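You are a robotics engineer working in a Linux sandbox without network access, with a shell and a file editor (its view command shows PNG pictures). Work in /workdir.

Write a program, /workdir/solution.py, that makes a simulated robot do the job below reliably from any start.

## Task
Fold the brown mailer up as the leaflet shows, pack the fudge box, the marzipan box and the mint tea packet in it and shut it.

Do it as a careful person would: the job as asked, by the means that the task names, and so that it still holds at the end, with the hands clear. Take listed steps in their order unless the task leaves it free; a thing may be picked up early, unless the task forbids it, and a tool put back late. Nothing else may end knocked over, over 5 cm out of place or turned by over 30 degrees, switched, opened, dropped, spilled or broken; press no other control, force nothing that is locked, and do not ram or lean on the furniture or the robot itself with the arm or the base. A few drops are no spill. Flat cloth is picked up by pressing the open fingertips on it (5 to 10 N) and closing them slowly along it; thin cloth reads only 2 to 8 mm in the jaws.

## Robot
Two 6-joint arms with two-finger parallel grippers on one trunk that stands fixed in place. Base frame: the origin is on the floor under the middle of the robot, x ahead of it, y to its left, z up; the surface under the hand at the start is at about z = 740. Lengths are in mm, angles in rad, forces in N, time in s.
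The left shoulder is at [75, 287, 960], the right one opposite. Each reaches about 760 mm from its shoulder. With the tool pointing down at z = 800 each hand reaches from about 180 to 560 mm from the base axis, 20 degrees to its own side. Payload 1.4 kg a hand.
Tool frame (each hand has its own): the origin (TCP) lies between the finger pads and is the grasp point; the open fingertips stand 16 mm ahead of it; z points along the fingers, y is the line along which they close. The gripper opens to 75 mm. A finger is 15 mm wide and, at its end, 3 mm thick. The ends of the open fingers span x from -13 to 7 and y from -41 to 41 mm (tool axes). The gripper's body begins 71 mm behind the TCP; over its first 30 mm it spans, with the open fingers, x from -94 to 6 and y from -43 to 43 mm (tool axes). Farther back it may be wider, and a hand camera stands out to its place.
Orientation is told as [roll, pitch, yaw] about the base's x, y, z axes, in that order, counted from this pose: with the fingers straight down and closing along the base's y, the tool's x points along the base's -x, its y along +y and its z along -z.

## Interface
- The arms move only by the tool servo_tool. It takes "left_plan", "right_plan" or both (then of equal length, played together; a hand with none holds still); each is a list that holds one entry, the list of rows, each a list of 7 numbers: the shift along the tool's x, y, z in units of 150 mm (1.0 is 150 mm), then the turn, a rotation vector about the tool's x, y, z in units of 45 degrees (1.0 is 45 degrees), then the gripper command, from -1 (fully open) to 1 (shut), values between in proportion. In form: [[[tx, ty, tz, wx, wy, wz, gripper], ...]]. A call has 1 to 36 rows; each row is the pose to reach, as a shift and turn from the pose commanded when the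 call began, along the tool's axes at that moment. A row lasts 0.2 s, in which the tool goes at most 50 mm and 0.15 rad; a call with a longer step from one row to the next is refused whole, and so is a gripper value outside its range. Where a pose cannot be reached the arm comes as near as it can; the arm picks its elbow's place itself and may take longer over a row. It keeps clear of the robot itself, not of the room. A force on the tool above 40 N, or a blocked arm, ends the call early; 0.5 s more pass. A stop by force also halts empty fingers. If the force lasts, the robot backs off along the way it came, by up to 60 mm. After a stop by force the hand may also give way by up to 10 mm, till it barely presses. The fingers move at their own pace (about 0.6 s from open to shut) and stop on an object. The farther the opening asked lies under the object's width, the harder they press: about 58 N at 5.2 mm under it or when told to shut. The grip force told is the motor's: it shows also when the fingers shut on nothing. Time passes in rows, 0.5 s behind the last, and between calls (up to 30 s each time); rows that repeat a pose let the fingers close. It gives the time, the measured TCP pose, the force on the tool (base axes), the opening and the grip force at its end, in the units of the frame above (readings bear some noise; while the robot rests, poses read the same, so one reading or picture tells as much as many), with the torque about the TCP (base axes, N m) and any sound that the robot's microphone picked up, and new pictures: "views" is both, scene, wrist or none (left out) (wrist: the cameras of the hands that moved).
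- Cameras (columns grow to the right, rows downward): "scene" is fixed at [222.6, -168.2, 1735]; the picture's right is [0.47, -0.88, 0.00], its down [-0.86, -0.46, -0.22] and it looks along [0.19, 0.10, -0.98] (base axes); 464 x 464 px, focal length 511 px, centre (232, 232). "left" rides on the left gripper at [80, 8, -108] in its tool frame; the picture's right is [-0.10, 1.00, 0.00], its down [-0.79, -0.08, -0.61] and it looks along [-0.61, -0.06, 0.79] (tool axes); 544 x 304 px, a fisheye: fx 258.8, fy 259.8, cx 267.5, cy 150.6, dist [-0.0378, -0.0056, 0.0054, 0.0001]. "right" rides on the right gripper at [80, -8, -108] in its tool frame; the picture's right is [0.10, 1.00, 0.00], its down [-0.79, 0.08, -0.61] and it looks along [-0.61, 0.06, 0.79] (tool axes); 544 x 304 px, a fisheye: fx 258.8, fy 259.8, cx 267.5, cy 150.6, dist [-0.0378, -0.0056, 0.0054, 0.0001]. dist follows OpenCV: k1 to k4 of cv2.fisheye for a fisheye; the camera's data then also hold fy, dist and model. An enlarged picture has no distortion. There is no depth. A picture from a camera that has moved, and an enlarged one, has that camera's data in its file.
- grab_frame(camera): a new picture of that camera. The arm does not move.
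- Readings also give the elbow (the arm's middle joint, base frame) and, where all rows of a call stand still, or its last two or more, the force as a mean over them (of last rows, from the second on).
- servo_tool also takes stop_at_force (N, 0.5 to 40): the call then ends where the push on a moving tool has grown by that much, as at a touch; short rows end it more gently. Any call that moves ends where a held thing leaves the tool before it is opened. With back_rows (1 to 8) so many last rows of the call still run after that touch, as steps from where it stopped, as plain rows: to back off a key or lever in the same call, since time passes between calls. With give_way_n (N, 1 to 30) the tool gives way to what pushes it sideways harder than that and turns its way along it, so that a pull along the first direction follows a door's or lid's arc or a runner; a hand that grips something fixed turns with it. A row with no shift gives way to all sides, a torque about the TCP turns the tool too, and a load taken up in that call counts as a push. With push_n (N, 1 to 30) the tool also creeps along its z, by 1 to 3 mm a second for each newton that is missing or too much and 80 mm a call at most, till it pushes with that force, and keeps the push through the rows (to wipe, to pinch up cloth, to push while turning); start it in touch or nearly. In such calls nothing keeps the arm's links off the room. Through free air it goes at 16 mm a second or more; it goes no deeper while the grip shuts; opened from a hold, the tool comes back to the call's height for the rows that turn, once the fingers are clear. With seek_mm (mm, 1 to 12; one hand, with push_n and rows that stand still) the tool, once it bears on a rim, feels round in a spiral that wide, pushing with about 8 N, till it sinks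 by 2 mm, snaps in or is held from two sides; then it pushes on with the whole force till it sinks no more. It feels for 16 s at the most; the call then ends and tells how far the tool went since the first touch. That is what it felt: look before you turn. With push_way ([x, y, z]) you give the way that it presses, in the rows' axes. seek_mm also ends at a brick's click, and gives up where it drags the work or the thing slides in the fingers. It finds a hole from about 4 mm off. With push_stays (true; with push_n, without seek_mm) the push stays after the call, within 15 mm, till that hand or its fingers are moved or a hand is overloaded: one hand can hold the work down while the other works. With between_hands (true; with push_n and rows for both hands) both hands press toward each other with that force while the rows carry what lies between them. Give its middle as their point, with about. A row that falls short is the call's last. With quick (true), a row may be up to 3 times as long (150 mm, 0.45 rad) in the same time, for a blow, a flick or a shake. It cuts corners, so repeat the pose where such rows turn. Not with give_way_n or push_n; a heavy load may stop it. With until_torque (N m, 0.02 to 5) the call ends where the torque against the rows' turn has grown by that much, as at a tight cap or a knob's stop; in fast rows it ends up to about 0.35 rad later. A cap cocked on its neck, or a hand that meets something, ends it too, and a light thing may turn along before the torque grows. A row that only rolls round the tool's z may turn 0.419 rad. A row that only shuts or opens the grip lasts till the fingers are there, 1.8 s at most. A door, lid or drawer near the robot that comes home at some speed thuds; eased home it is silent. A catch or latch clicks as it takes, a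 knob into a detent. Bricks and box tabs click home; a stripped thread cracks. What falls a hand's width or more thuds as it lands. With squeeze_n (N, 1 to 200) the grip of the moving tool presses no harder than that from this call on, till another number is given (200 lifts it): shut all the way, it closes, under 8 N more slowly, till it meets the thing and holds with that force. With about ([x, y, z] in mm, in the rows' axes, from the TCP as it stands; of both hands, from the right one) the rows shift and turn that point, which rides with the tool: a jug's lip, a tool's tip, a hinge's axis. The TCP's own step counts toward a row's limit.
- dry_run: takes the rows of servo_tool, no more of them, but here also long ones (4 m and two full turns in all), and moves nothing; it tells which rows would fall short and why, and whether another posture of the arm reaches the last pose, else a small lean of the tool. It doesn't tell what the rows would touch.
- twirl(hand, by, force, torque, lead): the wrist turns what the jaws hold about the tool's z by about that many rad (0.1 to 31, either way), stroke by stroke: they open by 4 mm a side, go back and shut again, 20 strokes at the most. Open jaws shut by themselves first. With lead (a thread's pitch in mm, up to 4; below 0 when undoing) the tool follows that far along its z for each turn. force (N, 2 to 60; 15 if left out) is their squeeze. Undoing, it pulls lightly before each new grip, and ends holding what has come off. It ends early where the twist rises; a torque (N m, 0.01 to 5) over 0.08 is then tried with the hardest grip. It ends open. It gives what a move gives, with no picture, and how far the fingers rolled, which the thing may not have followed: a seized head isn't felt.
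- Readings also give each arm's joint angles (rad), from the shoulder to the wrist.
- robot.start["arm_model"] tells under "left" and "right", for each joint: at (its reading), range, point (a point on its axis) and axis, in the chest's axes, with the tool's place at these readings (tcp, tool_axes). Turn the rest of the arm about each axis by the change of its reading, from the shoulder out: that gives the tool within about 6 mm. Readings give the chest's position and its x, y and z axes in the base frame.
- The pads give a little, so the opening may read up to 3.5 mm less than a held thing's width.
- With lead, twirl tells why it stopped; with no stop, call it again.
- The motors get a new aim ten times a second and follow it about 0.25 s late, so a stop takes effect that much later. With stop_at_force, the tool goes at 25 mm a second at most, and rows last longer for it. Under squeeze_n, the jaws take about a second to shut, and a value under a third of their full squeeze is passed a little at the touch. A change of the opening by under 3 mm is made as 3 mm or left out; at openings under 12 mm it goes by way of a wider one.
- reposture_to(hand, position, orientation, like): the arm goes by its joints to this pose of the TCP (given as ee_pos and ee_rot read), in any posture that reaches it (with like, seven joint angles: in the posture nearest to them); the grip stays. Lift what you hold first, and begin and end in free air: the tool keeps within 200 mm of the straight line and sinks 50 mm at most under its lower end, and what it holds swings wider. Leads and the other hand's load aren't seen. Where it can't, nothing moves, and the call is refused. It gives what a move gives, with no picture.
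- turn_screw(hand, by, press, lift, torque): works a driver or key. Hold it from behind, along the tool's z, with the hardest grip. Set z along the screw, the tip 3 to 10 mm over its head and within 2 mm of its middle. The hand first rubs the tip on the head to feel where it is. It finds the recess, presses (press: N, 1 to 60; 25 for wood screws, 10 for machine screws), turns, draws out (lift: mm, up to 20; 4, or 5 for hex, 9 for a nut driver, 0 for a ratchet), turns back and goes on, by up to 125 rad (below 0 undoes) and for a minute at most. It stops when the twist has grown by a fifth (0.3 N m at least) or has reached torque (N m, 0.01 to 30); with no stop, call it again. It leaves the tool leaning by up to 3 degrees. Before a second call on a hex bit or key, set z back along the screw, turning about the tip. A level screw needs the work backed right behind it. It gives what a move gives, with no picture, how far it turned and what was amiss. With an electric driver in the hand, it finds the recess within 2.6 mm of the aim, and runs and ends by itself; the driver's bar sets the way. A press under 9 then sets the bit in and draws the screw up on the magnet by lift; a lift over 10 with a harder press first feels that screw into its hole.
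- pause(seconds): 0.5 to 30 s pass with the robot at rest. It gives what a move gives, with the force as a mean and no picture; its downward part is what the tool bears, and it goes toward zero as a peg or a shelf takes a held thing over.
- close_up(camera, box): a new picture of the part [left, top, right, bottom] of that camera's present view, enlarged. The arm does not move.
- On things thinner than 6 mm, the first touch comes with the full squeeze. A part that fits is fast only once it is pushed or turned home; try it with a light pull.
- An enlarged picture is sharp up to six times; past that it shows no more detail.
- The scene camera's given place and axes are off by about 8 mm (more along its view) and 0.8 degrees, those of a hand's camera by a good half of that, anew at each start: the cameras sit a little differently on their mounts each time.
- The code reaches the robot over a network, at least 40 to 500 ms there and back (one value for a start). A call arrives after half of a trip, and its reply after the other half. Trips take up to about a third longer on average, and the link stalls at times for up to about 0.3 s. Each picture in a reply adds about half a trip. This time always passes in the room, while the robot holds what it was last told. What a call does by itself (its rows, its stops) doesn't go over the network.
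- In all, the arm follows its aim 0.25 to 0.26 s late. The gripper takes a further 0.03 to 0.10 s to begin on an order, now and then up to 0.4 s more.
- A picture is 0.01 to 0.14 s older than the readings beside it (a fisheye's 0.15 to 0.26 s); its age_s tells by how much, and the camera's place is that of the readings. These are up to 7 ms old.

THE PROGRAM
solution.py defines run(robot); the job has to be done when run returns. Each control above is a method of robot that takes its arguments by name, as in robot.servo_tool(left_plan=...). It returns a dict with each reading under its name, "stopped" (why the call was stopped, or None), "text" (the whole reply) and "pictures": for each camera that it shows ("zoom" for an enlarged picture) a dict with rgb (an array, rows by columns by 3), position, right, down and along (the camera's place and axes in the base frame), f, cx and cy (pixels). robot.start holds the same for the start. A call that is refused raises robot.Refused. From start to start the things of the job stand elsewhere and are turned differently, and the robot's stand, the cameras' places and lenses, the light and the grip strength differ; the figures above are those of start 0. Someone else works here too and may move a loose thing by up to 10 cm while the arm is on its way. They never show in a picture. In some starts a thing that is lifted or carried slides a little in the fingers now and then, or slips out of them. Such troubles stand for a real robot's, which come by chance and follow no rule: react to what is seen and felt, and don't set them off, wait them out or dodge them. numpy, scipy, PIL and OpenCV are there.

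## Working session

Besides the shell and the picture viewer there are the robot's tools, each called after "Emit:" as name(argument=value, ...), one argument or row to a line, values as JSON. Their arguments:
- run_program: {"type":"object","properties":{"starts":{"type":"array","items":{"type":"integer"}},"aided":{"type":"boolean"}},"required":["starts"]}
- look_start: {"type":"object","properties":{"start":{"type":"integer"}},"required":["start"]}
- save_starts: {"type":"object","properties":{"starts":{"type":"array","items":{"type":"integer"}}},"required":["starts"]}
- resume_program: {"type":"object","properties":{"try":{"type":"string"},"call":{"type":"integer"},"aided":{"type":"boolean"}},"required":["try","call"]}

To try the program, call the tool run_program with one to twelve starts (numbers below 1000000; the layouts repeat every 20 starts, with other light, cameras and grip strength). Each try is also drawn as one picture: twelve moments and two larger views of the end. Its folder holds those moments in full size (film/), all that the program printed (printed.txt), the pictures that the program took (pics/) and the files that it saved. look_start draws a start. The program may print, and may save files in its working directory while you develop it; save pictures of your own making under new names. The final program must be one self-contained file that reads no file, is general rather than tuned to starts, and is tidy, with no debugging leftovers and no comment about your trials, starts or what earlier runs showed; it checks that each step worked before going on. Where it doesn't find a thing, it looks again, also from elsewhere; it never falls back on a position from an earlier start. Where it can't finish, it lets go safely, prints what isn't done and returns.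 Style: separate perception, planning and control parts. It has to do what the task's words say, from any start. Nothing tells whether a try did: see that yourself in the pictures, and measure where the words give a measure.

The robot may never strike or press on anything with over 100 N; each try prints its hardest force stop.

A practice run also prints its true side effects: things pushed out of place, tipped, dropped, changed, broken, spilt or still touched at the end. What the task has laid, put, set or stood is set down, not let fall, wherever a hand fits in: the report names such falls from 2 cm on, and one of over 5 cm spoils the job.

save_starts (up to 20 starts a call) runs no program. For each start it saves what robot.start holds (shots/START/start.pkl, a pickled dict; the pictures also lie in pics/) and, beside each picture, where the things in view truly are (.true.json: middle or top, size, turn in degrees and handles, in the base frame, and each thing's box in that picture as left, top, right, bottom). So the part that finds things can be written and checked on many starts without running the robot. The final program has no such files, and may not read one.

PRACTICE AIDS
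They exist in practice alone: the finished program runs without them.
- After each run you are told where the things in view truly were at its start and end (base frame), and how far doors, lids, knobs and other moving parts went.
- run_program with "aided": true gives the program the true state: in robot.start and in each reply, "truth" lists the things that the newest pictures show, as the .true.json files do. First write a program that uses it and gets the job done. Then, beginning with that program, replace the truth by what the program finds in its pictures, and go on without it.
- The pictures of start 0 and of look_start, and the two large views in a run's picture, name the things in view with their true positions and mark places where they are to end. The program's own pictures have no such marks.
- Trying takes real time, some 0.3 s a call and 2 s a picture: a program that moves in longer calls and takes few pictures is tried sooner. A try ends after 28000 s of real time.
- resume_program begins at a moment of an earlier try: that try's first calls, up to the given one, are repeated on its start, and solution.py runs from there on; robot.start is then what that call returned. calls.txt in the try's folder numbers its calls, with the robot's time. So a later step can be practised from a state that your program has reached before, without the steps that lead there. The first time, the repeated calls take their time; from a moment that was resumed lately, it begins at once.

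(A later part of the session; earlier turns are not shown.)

```bash
cd /workdir && cat src/i_steps.py
```

```text
# ---------------------------------------------------------------- control: the job's steps

ROLLED = {"back ear": 90, "front ear": 90, "outer": 90, "top": 84, "inner": 96}


def each(crease, *angles, **others):
    """Outcomes that differ in one crease's angle."""
    return [{crease: angle, **others} for angle in angles]


class Job(Bench):
    """The steps of the job. Each is attempted, checked by sight and attempted again if need be."""

    def __init__(self, robot):
        super().__init__(robot)
        self.packed = {}

    def attempt(self, what, action):
        try:
            action()
        except Hindered as trouble:
            print(f"{what}: {trouble}")
            self.get_clear(*SIDE)

    def achieve(self, what, done, action, outcomes=lambda: [{}], measure=(), tries=5):
        for _ in range(tries):
            if done():
                return
            self.attempt(what, self.square_up if self.has_strayed() else action)
            self.survey(outcomes(), measure)
        if not done():
            raise Unfinished(what)

    def lies_at(self, goal, slack=15.0):
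        off = inverse(goal) @ self.frame
        return np.hypot(*off[:2, 3]) < slack and abs(yaw_of(off)) < slack / 3

    def toward(self, hand, x=None, y=None):
        """The motion, in a hand's planning axes, that brings the mailer square to a place."""
        here = self.frame[:3, 3]
        motion = inverse(self.frame) @ on_table(here[0] if x is None else x, here[1] if y is None else y, 0)
        return motion if hand == "left" else MIRROR @ motion @ MIRROR

    def shifted(self, hand, motion):
        motion = motion if hand == "left" else MIRROR @ motion @ MIRROR
        self.frame = self.frame @ motion
        self.home = None if self.home is None else self.frame
        self.sight.adopt(self.sight.belief.assuming(box=self.sight.belief.box @ motion, slide=4))

    def has_front(self):
        return self.angles["front"] > 60

    def has_strayed(self):
        return self.home is not None and not self.lies_at(self.home, 36) and max(self.angles["lid"], self.angles["base"]) < 15

    def square_up(self):
        if not self.has_front():
            return self.slide_blank(self.home)
        self.shift_tray(np.clip(self.frame[1, 3], *WORK_Y) if self.locked else self.home[1, 3])

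    def shift_tray(self, y):
        hand = self.near_hand()
        self.hold_front_wall(hand, self.angles["front"], 3, y)
        self.let_go(hand)

    # -- room to work

    def make_room(self):
        self.find_items(ITEMS)
        self.sight.ground.add([footprint(*item) for item in self.sight.items.items()])
        goal = work_place(self.frame, self.sight.items, self.sight.ground)
        for name in ITEMS:
            self.put_aside(name, goal)
        self.achieve("sliding the blank square", lambda: self.lies_at(goal), lambda: self.slide_blank(goal))
        self.home = goal

    def slide_blank(self, goal):
        press, plans = 8, {}
        self.go_both({hand: [slide_key(120), slide_key(10)] for hand in SIDE}, free=True)
        for hand in SIDE:
            self.bear_down(hand, slide_key(0, press))
            plans[hand] = drag_keys(*(frame @ slide_key(3).on_side(hand).t for frame in (self.frame, goal)), press)
        self.move(plans, step=10, push_n=press)
        self.shifted("left", inverse(self.frame) @ goal)
        self.go_both({hand: [slide_key(8), slide_key(70)] for hand in SIDE}, free=True)

    # -- ears, back wall and front wall

    def fold_back_ear(self, hand):
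        ear = f"{hand} back ear"
        self.achieve(f"folding the {ear}", lambda: self.angles[ear] > 76, lambda: self.work_back_ear(hand),
                     lambda: each(ear, 0, 12, 25, 45, 65, 85), [ear], tries=7)

    def pin(self, hand, place):
        self.approach(hand, press_key(place, 120).off(v=30), press_key(place, 60))
        self.go(hand, press_key(place, 10), press_key(place, 3, 3), step=12)
        self.bear_down(hand, press_key(place, 0, 22))

    def unpin(self, hand, place):
        self.go(hand, press_key(place, 5), press_key(place, 50).off(v=10), free=True)

    def work_back_ear(self, hand):
        angle = self.angles[f"{hand} back ear"]
        self.pin(OTHER[hand], (75, 60))
        if angle < 11:
            self.lift_back_ear(hand)
        else:
            self.sweep_back_ear(hand, angle)
        self.unpin(OTHER[hand], (75, 60))

    def lift_back_ear(self, hand):
        keys = ear_lift()
        start = keys[0]

        def beside(v, z, force):
            return Key(start.off(v=v, z=z).t, start.width, force, start.at)

        def contact():
            return apply(self.tool(hand) @ inverse(start.t), start.at) - start.at

        self.approach(hand, start.off(v=30, z=120), start.off(v=10, z=50))
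        self.go(hand, start.off(v=10, z=10), step=20)
        self.go(hand, beside(10, -1, -4 * UP), step=5)
        table = contact()[2] + 0.12 * (self.control.force(hand)[2] - 3)
        self.go(hand, beside(3, table, -5 * UP), beside(0, table, (0, -11, -7)), step=6)
        keys = [key.moved(shift(0, contact()[1], table)) for key in keys]
        self.go(hand, *keys, step=10, hold=10)
        self.go(hand, keys[-3].off(v=8), keys[-3].off(v=35, z=10), keys[-3].off(v=45, z=70), step=15, free=True)

    def sweep_back_ear(self, hand, angle):
        keys = ear_sweep(angle, 148)
        self.approach(hand, keys[0].off(v=40, z=120), keys[0].off(v=22, z=45))
        self.go(hand, keys[0].off(v=20), keys[0], step=8)
        self.go(hand, *keys[1:], step=10, hold=25)
        self.go(hand, keys[-3], keys[-4].off(v=18), keys[-4].off(v=45, z=70), free=True)

    def fold_back_wall(self, lowest=33):
        """Raises the back wall so far that the lid's weight does not tip the mailer."""
        def done():
            return self.angles["back"] > lowest and (self.angles["base"] < 12 or not self.has_front())

        def outcomes():
            return each("back", 0, 20, 32, 45, base=0) + [{"back": a, "base": a} for a in (15, 28, 42)]

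        self.achieve("raising the back wall", done, self.raise_back_wall, outcomes, ["back"])

    def take_back_ear(self, hand, u):
        self.grasp(hand, ear_grip(named(hand, self.angles), u), back=50)
        return carried(self.tool(hand), BACK_EAR, named(hand, self.angles))

    def raise_back_wall(self):
        """One hand holds the base down while the other pulls the wall up by its ear."""
        holder, wall = self.near_hand(), self.angles["back"]
        hand, limit = OTHER[holder], min(wall, 44) + 30
        if self.has_front():
            self.hold_front_wall(holder, self.angles["front"], 22)
        else:
            self.pin(holder, (0, 42))
        self.sight.adopt(self.sight.belief.assuming({"base": 0}, 1))
        grip = self.take_back_ear(hand, 83)
        turning = [back_wall_key(grip, *row, limit) for row in ((wall + 15, 0, 4), (limit, 4, 7))]
        self.go(hand, *turning, step=6)
        self.check_hold(hand)
        pulls = [(angle, pull) for angle, pull in ((36, 13), (46, 15), (58, 14), (70, 12), (84, 9)) if angle > limit]
        self.go(hand, *(back_wall_key(grip, angle, 13, pull, limit) for angle, pull in pulls), step=4, hold=6,
                squeeze_n=26, push_n=14)
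        self.control.pause(5)
        self.go(hand, back_wall_key(grip, 70, 3, 0, limit), back_wall_key(grip, 52, 0, 0, limit - 15), step=8)
        self.let_go(hand)
        if self.has_front():
            self.let_go(holder)
        else:
            self.unpin(holder, (0, 42))

    def fold_front_wall(self):
        def outcomes():
            back, ears = self.angles["back"], {f"{side} front ear": -3 for side in SIDE}
            return (each("front", 0, 30, 55, 70, 83, base=0, back=back - 3, **ears) + each("front", 0, 20, 83, base=back)
                    + [{"front": 83, "base": 18, "back": 18}])

        self.achieve("folding the front wall", lambda: self.angles["front"] > 78, self.work_front_wall, outcomes,
                     ["front", "base"], tries=7)

    def work_front_wall(self):
        hand, tilt, wall, back = self.near_hand(), self.angles["base"], self.angles["front"], self.angles["back"]
        if tilt + wall < 30:
            self.approach(hand, lid_down_key(back, 30).off(u=-20, z=60), lid_down_key(back, 25))
            self.go(hand, *(lid_down_key(angle) for angle in np.linspace(back, 6, 4)), step=10)
            self.go(hand, lid_down_key(6).off(z=130), free=True)
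            return
        self.grasp(hand, front_grip(tilt, wall, 45), back=52)
        self.shifted(hand, self.toward(hand, OVERFOLD_X))
        raising = [(tilt, 40, 0.3), (0.6 * tilt, 62, 0.45), (3 + 0.1 * tilt, 86, 0.55), (2, 100, 0.6)]
        self.go(hand, *(front_wall_key(*row) for row in raising if row[1] > wall), step=15)
        self.check_hold(hand)
        self.go(hand, front_wall_key(2, 118, 0.7), front_wall_key(0, 130, 0.75), front_wall_key(0, 144, 0.85), hold=28)
        self.check_hold(hand)
        self.go(hand, front_wall_key(1, 120, 0.5))
        self.shifted(hand, self.toward(hand, WORK_X))
        self.go(hand, front_wall_key(2, 105, 0.3), front_wall_key(1, 86, 0))
        self.let_go(hand)

    def hold_front_wall(self, hand, wall, press, y=None):
        """Grips the front wall, sets the mailer square and bears down on it."""
        self.grasp(hand, front_grip(self.angles["base"], self.angles["front"], 36, 31, 28, 28))
        t = carried(self.tool(hand), "front", self.angles)({"front": wall})
        self.shifted(hand, self.toward(hand, WORK_X, y))
        self.sight.adopt(self.sight.belief.assuming({"base": 0}))
        self.go(hand, Key(t, 0).off(z=3), step=15)
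        self.bear_down(hand, Key(t, 0, -press * UP, (-BASE_U, 31, 0)))
        self.check_hold(hand)

    def fold_front_ear(self, hand):
        ear = f"{hand} front ear"
        self.achieve(f"folding the {ear}", lambda: self.angles[ear] > 76, lambda: self.sweep_front_ear(hand),
                     lambda: each(ear, 0, 30, 55, 70, 85), [ear])

    def sweep_front_ear(self, hand):
        keys = front_ear_sweep(self.angles[f"{hand} front ear"], 136)
        self.hold_front_wall(OTHER[hand], 85, 22)
        self.approach(hand, keys[0].off(back=130, width=OPEN), keys[0].off(back=70, width=OPEN))
        self.go(hand, keys[0].off(back=60, width=OPEN), keys[0].off(back=60), keys[0], step=20)
        self.go(hand, *keys[1:], step=12, hold=25)
        self.check_hold(OTHER[hand])
        clear = front_ear_sweep(60, 146)[0]
        self.go(hand, keys[-2], front_ear_sweep(100, 146)[0], clear, clear.off(v=30, z=70), step=15, free=True)
        self.let_go(OTHER[hand])

    # -- side walls

    def is_rolled(self, side):
        return self.angles[f"{side} outer"] > 80 and self.angles[f"{side} top"] + self.angles[f"{side} inner"] > 165

    def side_outcomes(self, side):
        rolled = {"back": 90, "front": 89, **{f"left {part}": angle for part, angle in ROLLED.items()}}
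        sprung = [{"left outer": outer, "left top": top, "left inner": inner}
                  for outer, top, inner in ((0, 0, 0), (20, 5, 5), (45, 10, 5), (45, 45, 25), (48, 50, 50))]
        return [named(side, outcome) for outcome in [rolled] + sprung]

    def roll_side(self, side):
        clicks = self.control.clicks
        self.achieve(f"rolling the {side} wall", lambda: self.is_rolled(side), lambda: self.roll(side),
                     lambda: self.side_outcomes(side), [f"{side} outer"], tries=6)
        self.lock({f"{side} {part}": angle for part, angle in ROLLED.items()})
        if self.is_rolled(OTHER[side]):
            self.lock({"base": 0, "front": 89.5, "back": 90})
        for _ in range(2):
            if self.control.clicks < clicks + 2:
                self.attempt(f"pressing the {side} wall home", lambda: (self.clamp(side), self.press_home(side)))
                self.survey()

    def hold_back_wall(self, hand):
        """Grips a back ear and holds the back wall upright; returns the holder, and the key that eases the wall back."""
        wall = self.angles["back"]
        grip, limit = self.take_back_ear(hand, 94), min(wall, 44) + 40

        def key(angle, press, pull, limit=limit):
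            return back_wall_key(grip, angle, press, pull, limit).moved(shift(3 * UP))

        rows = [(wall + 3, 5, 1), (60, 10, 3), (72, 13, 5), (limit, 15, 6)]
        self.go(hand, *(key(*row) for row in rows if row[0] > wall), step=6)
        self.check_hold(hand)
        self.go(hand, key(90, 20, 8), step=5, hold=8, squeeze_n=26, push_n=20)
        self.go(hand, key(90, 20, 8), hold=3, squeeze_n=200)
        self.check_hold(hand)
        return Holder(key(87, 0, 0, limit - 4).t, (BASE_U, 85, 0), 20, 0.75), key(72, 3, 0, limit - 15)

    def clamp(self, hand):
        """Grips a rolled wall."""
        key = clamp_key(width=40)
        self.approach(hand, key.off(z=140), key.off(z=70))
        self.go(hand, key, step=15)
        self.go(hand, key.off(width=0), hold=4, squeeze_n=200)
        self.check_hold(hand)

    def squeeze_wall(self, hand):
        """Shuts the jaws till the inner wall lies against the outer one; lifts a little if its tabs catch on the base."""
        for lift in (0, 4, 8, 4):
            keys = [key.moved(shift(lift * UP)) for key in (clamp_key(20, push=5), clamp_key(push=3))]
            self.go(hand, *keys, hold=6, squeeze_n=200)
            if self.control.width(hand) < ROLLED_WIDTH:
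                return
        raise Hindered("the inner wall does not come upright")

    def press_home(self, hand):
        """With the jaws lightly round a rolled wall, the palm presses on it till its two tabs click."""
        clicks = self.control.clicks
        self.go(hand, clamp_key(), hold=3, squeeze_n=12)
        beyond = 0
        for depth in range(1, 19):
            self.go(hand, clamp_key(press=min(3 * depth, 24)).moved(shift(-depth * UP)))
            beyond += self.control.clicks > clicks + 1
            if beyond > 3 or np.linalg.norm(self.control.force(hand)) > 33:
                break
        self.go(hand, clamp_key(), hold=3, squeeze_n=200)
        self.let_go(hand, 30, 90)

    def roll(self, hand):
        holder, sweep, clicks = OTHER[hand], roll_sweep(), self.control.clicks
        self.fold_back_wall(29)
        if self.is_rolled(holder):
            self.clamp(holder)
            holding, easing = Holder(self.tool(holder), (10, 85, 0), 18, 0), None
        else:
            holding, easing = self.hold_back_wall(holder)
        try:
            self.go(hand, sweep[0].off(v=45, z=100), sweep[0].off(v=33), step=40, free=True)
            self.go(holder, holding.key(tilt=9))
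            self.go(hand, sweep[0], step=12)
            self.go(holder, holding.key(push=4, prop=0.9))
            self.check_hold(holder)
            self.go(hand, *sweep[1:], step=12)
            self.check_hold(holder)
            self.go(hand, *roll_over(), step=10)
            self.squeeze_wall(hand)
            self.press_home(hand)
        except Hindered as trouble:
            print(f"rolling the {hand} wall: {trouble}")
            self.get_clear(hand)
        if easing and self.control.clicks == clicks:
            self.go(holder, easing, step=8)
        self.let_go(holder, 30, 90)

    # -- the items

    def find_items(self, names):
        """Looks about for items that have not been seen."""
        for lookout in ITEM_LOOKOUTS:
            missing = [name for name in names if name not in self.sight.items]
            if missing:
                self.sight.spot_items(self.shots_from(lookout), missing)
        if not self.resting:
            self.rest(*SIDE)
        for name in set(names) - set(self.sight.items):
            raise Unfinished(f"the {name} was not found")

    def place_of(self, name):
        self.find_items([name])
        return self.sight.items[name]

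    def fetch(self, name, hand, carriage):
        """Takes an item after a close look at it and brings it along its route."""
        seen, expected = self.sight.items, carriage.route[0]
        if OTHER[hand] not in self.resting:
            self.rest(OTHER[hand])
        del seen[name]
        above = Key(expected @ carriage.grip, OPEN)
        self.move({hand: [above.off(z=170), above.off(z=60, back=25)]}, step=45, hold=2, free=True, views="wrist")
        if not self.sight.spot_items(self.shots([hand]), [name]) or distance(seen[name], expected) > 20:
            raise Hindered("it is not where it was")
        place = seen.pop(name)
        place = place @ turn(UP, 180 * (abs(yaw_of(inverse(expected) @ place)) > 90))
        key = Key(place @ carriage.grip, min(OPEN, ITEMS[name][1] + 26))
        self.move({hand: [key.off(z=45)]})
        if not self.lower(hand, key.off(z=2)):
            seen[name] = place
            raise Hindered("the fingers do not get down beside it")
        self.move({hand: [key.off(z=2, width=0)]}, hold=5, squeeze_n=10)
        route = [Key(t @ carriage.grip, 0) for t in carriage.route[2:]]
        if not (self.carry(name, hand, [key.off(z=CARRY_Z, width=0)], step=15) and self.carry(name, hand, route)):
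            self.put_down(name, hand)
            raise Hindered("it was held up on its way")

    def check_item(self, name, hand):
        if abs(self.control.width(hand) - ITEMS[name][1]) > 6:
            raise Hindered("it is not in the hand")

    def carry(self, name, hand, keys, **options):
        """Leads a held item through keys; tells whether it got to the end."""
        arrived = self.control.move({hand: keys}, through_slips=False, **options)
        self.check_item(name, hand)
        return arrived

    def lower(self, hand, *keys):
        """Goes down gently till a touch; tells whether the hand got about as low as the last key."""
        self.control.move({hand: keys}, step=10, through_slips=False, stop_at_force=18)
        return self.control.tool(hand)[2, 3] < keys[-1].t[2, 3] + 6

    def put_down(self, name, hand):
        """Sets a held item on the table below it and lets go."""
        here = Key(self.control.tool(hand), 0)
        self.lower(hand, here.off(z=TABLE_Z + 5 - apply(here.t, TIP)[2]))
        self.check_item(name, hand)
        opened = Key(self.control.tool(hand), ITEMS[name][1] + 16)
        self.move({hand: [opened, opened, opened.off(z=90, width=OPEN)]}, free=True)

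    def best_move(self, name, box, areas, obstacles):
        """The hand and the carriage that bring an item to the handiest free place; None if there is no such place."""
        place = self.place_of(name)
        hand, spots = hand_beside(box, place), free_spots(name, self.sight.items, self.sight.ground, box, areas)
        carriages = [best_carriage(self.control.arms[hand], place, spot, obstacles, FETCHING_PITCHES)
                     for spot in spots[:3] + spots[3::8]]
        return (hand, max(carriages, key=lambda way: way.feasible or way.merit)) if spots else None

    def set_down(self, name, hand, carriage):
        self.fetch(name, hand, carriage)
        self.put_down(name, hand)
        self.sight.items[name] = shift(-CARRY_Z * UP) @ carriage.route[-1]

    def put_aside(self, name, goal):
        """Moves an item that is in the way, or that the upright lid would screen."""
        def move():
            place, areas = self.place_of(name), work_areas(self.frame, goal)
            screened = place[0, 3] > WORK_X and not packing_carriage(self.control.arms, place, on_table(WORK_X, goal[1, 3], 0))[1].feasible
            return (screened or in_the_way(name, place, areas)) and self.best_move(name, goal, areas, np.zeros((0, 3)))

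        self.achieve(f"putting the {name} aside", lambda: not move(), lambda: self.set_down(name, *move()))

    def pack(self, name):
        """Packs an item; if the hand has no room for that, first moves the item or the tray."""
        arms, place = self.control.arms, self.place_of(name)
        hand, carriage = packing_carriage(arms, place, self.frame)
        if not carriage.feasible:
            move, y = self.best_move(name, self.frame, [], apply(self.frame, TRAY_RIM)), handier_y(arms, place, self.frame)
            if y is not None and not (move and move[1].feasible):
                return self.shift_tray(y)
            if move and move[1].merit > carriage.merit:
                return self.set_down(name, *move)
        self.fetch(name, hand, carriage)
        self.lay_in(name, hand, carriage.grip)

    def lay_in(self, name, hand, grip):
        """Lifts a held item over the side wall and lays it in a free slot; if it is held up, takes it out again."""
        side, (v, floor) = SIDE[hand], free_slot(name, self.packed.values())
        roll = 8 * np.sign(v) * (abs(v) > 20)

        def over(u, v, z, roll=0):
            return Key(self.frame @ shift(u, v, CARD + z) @ turn(X, roll) @ grip, 0)

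        way_in = [over(GATE_U, side * 160, CARRY_Z), over(-22, side * 155, 76), over(-15, v, 76), over(0, v, 68)]
        end = over(2, v, floor + 3 + abs(roll) * 0.35, roll)
        arrived = self.carry(name, hand, way_in) and self.lower(hand, over(2, v, 35, roll), end)
        self.check_item(name, hand)
        if not arrived:
            here = Key(self.control.tool(hand), 0)
            way_out = [over(-22, side * 160, 84), over(GATE_U, side * GATE_V, 84), over(GATE_U, side * GATE_V, CARRY_Z)]
            self.carry(name, hand, [here.off(z=way_out[0].t[2, 3] - here.t[2, 3])] + way_out)
            self.put_down(name, hand)
            raise Hindered("it does not go in")
        end = end.off(width=ITEMS[name][1] + 6)
        self.move({hand: [end]}, hold=2)
        self.move({hand: [end.off(back=50), end.off(back=110)]}, free=True)

    def is_packed(self, name):
        """Looks into the tray for an item that is not known to lie elsewhere."""
        if name not in self.packed and name not in self.sight.items:
            hand = self.near_hand()
            self.go(hand, TRAY_LOOKOUT, step=45, hold=2, free=True, views="wrist")
            span = self.sight.span_in_tray(name, self.shots([hand])[0])
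            self.packed.update({name: span} if span else {})
            self.rest(hand)
        return name in self.packed

    def pack_items(self):
        for name in sorted(SLOTS, key=lambda item: not packing_carriage(self.control.arms, self.place_of(item), self.frame)[1].feasible):
            self.achieve(f"packing the {name}", lambda: self.is_packed(name), lambda: self.pack(name), tries=7)

    # -- flap, wings and lid

    def fold_flap(self):
        self.achieve("folding the tuck flap", lambda: self.angles["flap"] > 45, self.bend_flap,
                     lambda: [{"lid": 0, "flap": flap} for flap in (0, 30, 55)], ["flap", "lid"])

    def bend_flap(self):
        hand, holder = "left", "right"
        self.hold_front_wall(holder, self.angles["front"], 18, 30)
        self.grasp(hand, flap_grip(self.angles["lid"], self.angles["flap"], 40), back=50)
        self.go(hand, flap_grip(-8, 30, 0, 0.3, 4), flap_grip(-18, 70, 0, 0.4, 6), flap_grip(-30, 100, 0, 0.5, 7), hold=25)
        self.go(hand, flap_grip(-10, 75, 0, 0.2, 1), flap_grip(12, 54, 0, 0, -2))
        self.let_go(hand)
        self.let_go(holder)

    def fold_wing(self, hand):
        wing = f"{hand} wing"
        self.achieve(f"folding the {wing}", lambda: self.angles[wing] > 93, lambda: self.sweep_wing(hand),
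                     lambda: each(wing, 0, 35, 60, 80, 100), [wing])

    def sweep_wing(self, hand):
        self.hold_front_wall(OTHER[hand], self.angles["front"], 18, 30 * SIDE[hand])
        keys = wing_sweep(self.angles["lid"], self.angles[f"{hand} wing"])
        self.go(hand, keys[0].off(v=60, z=130), keys[0].off(v=40), keys[0], free=True)
        self.go(hand, *keys[1:], step=12, hold=25)
        opened = wing_key(self.angles["lid"], 100, 56)
        self.go(hand, keys[-3], opened, opened.off(v=50, z=10), free=True)
        self.let_go(OTHER[hand])

    def is_shut(self):
        """Looks from low beside the mailer, where even a slightly raised lid stands out."""
        if self.angles["lid"] > 76:
            self.go("left", LID_LOOKOUT, step=40, hold=2, free=True, views="wrist")
            self.sight.refine(self.shots(["left"]), self.sight.belief.knowing({"flap": 89}).assuming({"lid": 91}, 4, slide=2))
            self.rest("left")
        return self.angles["lid"] > 84

    def shut_lid(self):
        def outcomes():
            return [{"lid": lid, "flap": flap} for lid, flap in ((0, 55), (15, 58), (30, 60), (50, 64), (70, 100), (90, 88))]

        self.achieve("shutting the lid", self.is_shut, self.tuck, outcomes, ["lid"])

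    def tuck(self):
        hand, stop, lid, flap = "left", "right", self.angles["lid"], self.angles["flap"]
        if lid < 64:
            above = tuck_key(lid, flap, flap, gap=14).off()
            self.approach(hand, above.off(z=60), above)
            rows = [(lid + 2, flap + 4)] + [row for row in ((12, flap + 16), (30, flap + 18), (44, flap + 20)) if row[0] > lid + 2]
            self.go(hand, *(tuck_key(*row, flap) for row in rows), step=10)
            self.go(stop, backstop_key(40).off(v=120, z=120), backstop_key(25).off(z=60), backstop_key(10), free=True)
            self.go(stop, backstop_key(2), step=6)
            keys = [pinch_key(angle, bend, flap, slack) for angle, bend, slack in
                    ((46, 90, 10), (47, 100, 10), (48, 110, 8), (52, 112, 2), (58, 112, 1), (64, 112, 1), (69, 112, 1))]
            keys += [lid_key(70, 8, 20, 56, 6), lid_key(72, 8, 12, 64, 2), lid_key(75, 8, 6)]
            for key in keys:
                self.go_both({hand: [key], stop: [backstop_key(0, max(key.force[0] - 2, 0))]}, step=6, hold=0)
            self.go(stop, backstop_key(15), backstop_key(25).off(z=70))
            self.rest(stop)
        else:
            self.approach(hand, lid_key(lid, 0).off(z=90), lid_key(lid, 0).off(z=40))
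        self.go(hand, lid_key(82, 9, 0), lid_key(90, 10), step=5)
        self.go(hand, lid_key(90, 20), step=5, hold=25)
        self.go(hand, lid_key(88, 0), lid_key(88, 0).off(z=60), step=6, free=True)

    def withdraw(self, refusal):
        try:
            self.get_clear(*SIDE)
            self.rest(*SIDE)
        except (Hindered, refusal) as trouble:
            print(f"The hands could not be drawn back: {trouble}")

    def steps(self):
        return [("find the blank", self.calibrate), ("make room", self.make_room),
                ("fold the left back ear", lambda: self.fold_back_ear("left")),
                ("fold the right back ear", lambda: self.fold_back_ear("right")),
                ("raise the back wall", self.fold_back_wall), ("raise the front wall", self.fold_front_wall),
                ("fold the left front ear", lambda: self.fold_front_ear("left")),
                ("fold the right front ear", lambda: self.fold_front_ear("right")),
                ("roll the first side wall", lambda: self.roll_side(self.near_hand())),
                ("roll the second side wall", lambda: self.roll_side("right" if self.is_rolled("left") else "left")),
                ("pack the items", self.pack_items), ("fold the tuck flap", self.fold_flap),
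                ("fold the right wing", lambda: self.fold_wing("right")),
                ("fold the left wing", lambda: self.fold_wing("left")), ("shut the lid", self.shut_lid)]


def run(robot):
    job = Job(robot)
    steps = job.steps()
    for index, (_, step) in enumerate(steps):
        try:
            step()
        except (Unfinished, Hindered, robot.Refused) as trouble:
            print(f"Giving up ({trouble}). Not done: " + ", ".join(what for what, _ in steps[index:]))
            job.withdraw(robot.Refused)
            return
    print("The mailer is folded, packed and shut.")
```

```bash
cd /workdir && cat src/a_geometry.py src/b_mailer.py src/c_arm.py
```

```text
"""Fold the brown mailer, pack three things in it and shut it.

Lengths are in mm, forces in N and angles in degrees unless a name says otherwise.
A pose is a 4 x 4 matrix.
"""
import re

import cv2
import numpy as np
from scipy import ndimage
from scipy.spatial.transform import Rotation

# ---------------------------------------------------------------- geometry

X, Y, UP = np.eye(3)
TABLE_Z = 740.0
FINGERS_DOWN = np.diag([-1.0, 1.0, -1.0])
SIDE = {"left": 1, "right": -1}
OTHER = {"left": "right", "right": "left"}


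def vec(*values):
    return np.array(values, float)


def unit(v):
    return np.asarray(v, float) / np.linalg.norm(v)


def sin(deg):
    return np.sin(np.radians(deg))


def cos(deg):
    return np.cos(np.radians(deg))


def wrap(deg, period=360.0):
    return (deg + period / 2) % period - period / 2


def rotation(rotvec):
    return cv2.Rodrigues(np.asarray(rotvec, float))[0]


def rotvec_of(matrix):
    return Rotation.from_matrix(matrix[:3, :3]).as_rotvec()


def pose(matrix=np.eye(3), position=(0, 0, 0)):
    out = np.eye(4)
    out[:3, :3] = matrix
    out[:3, 3] = position
    return out


def shift(*offset):
    return pose(position=np.ravel(offset))


def turn(axis, deg, through=(0, 0, 0)):
    """The motion that turns about a line."""
    matrix = rotation(unit(axis) * np.radians(deg))
    return pose(matrix, through - matrix @ through)


def inverse(t):
    return pose(t[:3, :3].T, -t[:3, :3].T @ t[:3, 3])


def apply(t, points):
    return np.asarray(points, float) @ t[:3, :3].T + t[:3, 3]


def blend(a, b, part):
    matrix = a[:3, :3] @ rotation(part * rotvec_of(a[:3, :3].T @ b[:3, :3]))
    return pose(matrix, a[:3, 3] + part * (b[:3, 3] - a[:3, 3]))


def distance(a, b):
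    return np.linalg.norm(a[:3, 3] - b[:3, 3])


def on_table(x, y, yaw):
    return shift(x, y, TABLE_Z) @ turn(UP, yaw)


def yaw_of(t):
    return np.degrees(np.arctan2(t[1, 0] - t[0, 1], t[0, 0] + t[1, 1]))


def tool_pose(point, along, closing, tool_point=(0, 0, 16)):
    """The tool pose that puts tool_point at point, with the fingers pointing along a direction."""
    z = unit(along)
    y = unit(closing - z * np.dot(closing, z))
    matrix = np.column_stack([np.cross(y, z), y, z])
    return pose(matrix, point - matrix @ tool_point)


# ---------------------------------------------------------------- the mailer's build
# Mailer axes: u towards the lid, v to the left, z up from the table. Panels are given as they lie flat.

CARD = 3.0
BASE_U, BASE_V = 59.0, 93.2
EAR_V, WING_V = 89.8, 82.4
WALL_TOP_V, INNER_V, SIDE_EDGE_V = 156.2, 163.1, 223.0
FRONT_EDGE_U, LID_U, FLAP_U, FLAP_EDGE_U = -121.0, 122.0, 235.0, 290.5


class Panel:
    """A flat piece of the blank, hinged to its parent along a crease. The base tips about its back edge."""

    def __init__(self, parent, crease, outward, outline):
        self.parent = parent
        self.crease = vec(*crease, CARD / 2)
        self.outward = vec(*outward, 0)
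        self.axis = np.cross(self.outward, UP)
        self.outline = np.array(outline, float)
        if cv2.contourArea(self.outline.astype(np.float32), True) < 0:
            self.outline = self.outline[::-1]


def both_halves(half):
    return half + [(u, -v) for u, v in reversed(half)]


def build_panels():
    notch = [(FRONT_EDGE_U + 10.5 * sin(a), 10.5 * cos(a)) for a in (0, 36, 72)]
    panels = {
        "base": Panel(None, (BASE_U, 0), (-1, 0), both_halves([(-BASE_U, BASE_V), (BASE_U, BASE_V)])),
        "front": Panel("base", (-BASE_U, 0), (-1, 0), both_halves([(-BASE_U, EAR_V), (FRONT_EDGE_U, EAR_V)] + notch)),
        "back": Panel("base", (BASE_U, 0), (1, 0), both_halves([(BASE_U, EAR_V), (LID_U, EAR_V)])),
        "lid": Panel("back", (LID_U, 0), (1, 0), both_halves([(LID_U, WING_V), (FLAP_U, WING_V)])),
        "flap": Panel("lid", (FLAP_U, 0), (1, 0), both_halves([(FLAP_U, 76.5), (268, 76), (277, 74.5), (284, 70),
                                                               (288.5, 63), (FLAP_EDGE_U, 55)])),
    }
    ear = [(61.5, EAR_V), (61.5, 140), (65.5, 143.8), (102.5, 143.8), (117, 120), (119.5, EAR_V)]
    wing = [(124.5, WING_V), (126.5, 91), (131.5, 100), (140, 111), (151, 121), (174, 134.8), (210.5, 134.8),
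            (228.5, WING_V)]
    outer = [(-59.7, BASE_V), (-59.7, WALL_TOP_V), (59.7, WALL_TOP_V), (59.7, BASE_V)]
    top = [(-56, WALL_TOP_V), (-56, INNER_V), (56, INNER_V), (56, WALL_TOP_V)]
    edge = [(20, SIDE_EDGE_V), (22, SIDE_EDGE_V + 2.3), (40, SIDE_EDGE_V + 2.3), (42, SIDE_EDGE_V), (52.5, SIDE_EDGE_V),
            (55.7, INNER_V)]
    inner = [(-u, v) for u, v in reversed(edge)] + edge
    for side, s in SIDE.items():
        for name, parent, crease_u, crease_v, outline in (
                ("front ear", "front", -90, EAR_V, [(-u, v) for u, v in ear]),
                ("back ear", "back", 90, EAR_V, ear),
                ("wing", "lid", 180, WING_V, wing),
                ("outer", "base", 0, BASE_V, outer),
                ("top", f"{side} outer", 0, WALL_TOP_V, top),
                ("inner", f"{side} top", 0, INNER_V, inner)):
            panels[f"{side} {name}"] = Panel(parent, (crease_u, s * crease_v), (0, s), [(u, s * v) for u, v in outline])
    return panels


PANELS = build_panels()
NAMES = list(PANELS)
ITEMS = {"fudge box": vec(82, 42, 18), "marzipan box": vec(78, 36, 18), "mint tea packet": vec(74, 44, 18)}


def folded(name, angles):
    """The motion that takes a panel from flat to its place at these crease angles, in the mailer's axes."""
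    t = np.eye(4)
    while name:
        panel = PANELS[name]
        t = turn(panel.axis, angles.get(name, 0.0), panel.crease) @ t
        name = panel.parent
    return t


# ---------------------------------------------------------------- the robot's build

JOINTS = [0, 1, 3, 4, 5, 6]
STIFFNESS = vec(320, 320, 320, 15, 15, 10)
TRUNK_FRONT, TRUNK_TOP = 146.0, 868.0
REACH_MARGIN = 0.015
TIP = vec(0, 0, 16)
HAND_BALLS = np.array([(x, s * y, z, radius) for s in (1, -1) for x, y, z, radius in
                       ((-10, 42, -15, 32), (-40, 20, -85, 66), (100, 28, -108, 12), (100, 28, -142, 12))], float)
HAND_BLOCKS = np.array([((-30, -45, -17), (6, 45, 16)), ((-55, -52, -38), (6, 52, -17)), ((-100, -56, -200), (20, 56, -38)),
                        ((0, -28, -142), (100, 28, -108))], float)


class Arm:
    """Kinematics of one arm."""

    def __init__(self, start, hand):
        model = start["arm_model"][hand]
        chest = vec(*start["chest position"])
        self.at = np.array(model["at"], float)[JOINTS]
        self.range = np.array(model["range"], float)[JOINTS]
        self.points = np.array(model["point"], float)[JOINTS] + chest
        self.axes = np.array([unit(model["axis"][j]) for j in JOINTS])
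        self.tool = pose(Rotation.from_matrix(np.array(model["tool_axes"], float).T).as_matrix(), model["tcp"] + chest)
        self.home = vec(0, 0, 1, 1, 1, 0) * np.pi / 2
        self.home_tool, points, axes = self.forward(self.home)
        self.signs = np.sign([axes[0, 2], axes[4, 0], axes[5, 2]])
        self.shoulder = points[0]
        wrist = vec(points[5, 0], points[5, 1], points[4, 2])
        self.wrist_in_tool = apply(inverse(self.home_tool), wrist)
        links = np.diff(np.vstack([points[:4], wrist]), axis=0)
        self.links = links[:, 0] + 1j * links[:, 2]

    def forward(self, q):
        """The tool's pose, and each joint's point and axis."""
        t, points, axes = np.eye(4), [], []
        for point, axis, angle in zip(self.points, self.axes, q - self.at):
            points.append(apply(t, point))
            axes.append(t[:3, :3] @ axis)
            t = t @ turn(axis, np.degrees(angle), point)
        return t @ self.tool, np.array(points), np.array(axes)

    def solve(self, t):
        """The joint angles for a pose, and their least distance (rad) to a limit: below 0 out of reach."""
        wrist = apply(t, self.wrist_in_tool) - self.shoulder
        azimuth = np.arctan2(wrist[1], wrist[0])
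        m = rotation(-azimuth * UP) @ t[:3, :3] @ self.home_tool[:3, :3].T
        pitch = np.arctan2(m[0, 2], m[2, 2])
        swing, roll = -np.arcsin(np.clip(m[1, 2], -1, 1)), np.arctan2(m[1, 0], m[1, 1])
        base, upper, fore, last = self.links
        goal = np.hypot(wrist[0], wrist[1]) + 1j * wrist[2] - base - last * np.exp(-1j * pitch)
        bend = (abs(goal) ** 2 - abs(upper) ** 2 - abs(fore) ** 2) / (2 * abs(upper * fore))
        elbow = np.arccos(np.clip(bend, -1, 1)) + np.angle(fore / upper)
        lift = np.angle((upper + fore * np.exp(-1j * elbow)) / goal)
        q = self.home + vec(self.signs[0] * azimuth, lift, elbow, pitch - lift - elbow,
                            self.signs[1] * swing, self.signs[2] * roll)
        return q, min((q - self.range[:, 0]).min(), (self.range[:, 1] - q).min(), 0.55 * (0.992 - bend))

    def room(self, t):
        """How far (rad) a pose stays from the joints' limits and from the trunk; below 0 it is out of reach."""
        q, margin = self.solve(t)
        points = np.vstack([apply(t, HAND_BALLS[:, :3]), self.forward(q)[1][3:5]])
        radii = np.r_[HAND_BALLS[:, 3], 59, 49]
        beyond = points[:, ::2] - (TRUNK_FRONT, TRUNK_TOP)
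        gaps = np.hypot(*np.maximum(beyond, 0).T) + np.minimum(beyond.max(1), 0) - radii
        return min(margin, gaps.min() / 200)

    def eased(self, t, command=lambda t: t, margin=REACH_MARGIN):
        """The command for a pose, which is leant about the fingertips as little as the reach demands."""
        if self.room(command(t)) > margin:
            return command(t)
        tip = apply(t, TIP)
        for deg in range(3, 40, 3):
            best = max((command(turn(vec(cos(way), sin(way), 0), deg, tip) @ t) for way in range(0, 360, 45)), key=self.room)
            if self.room(best) > margin:
                return best
        return command(t)

    def loaded(self, t, force, at, moment):
        """The pose to command so that the soft joints, held at t, exert a force and a moment (N m)."""
        q, _ = self.solve(t)
        here, points, axes = self.forward(q)
        torque = np.cross(axes, at - points) @ force / 1000 + axes @ moment
        return self.forward(q + torque / STIFFNESS)[0] @ inverse(here) @ t


def hand_gap(t, points):
    """How near the hand, at a pose of its tool, comes to some points."""
    local = apply(inverse(t), points)[:, None]
    return np.linalg.norm(local - np.clip(local, HAND_BLOCKS[:, 0], HAND_BLOCKS[:, 1]), axis=2).min(initial=100)
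```

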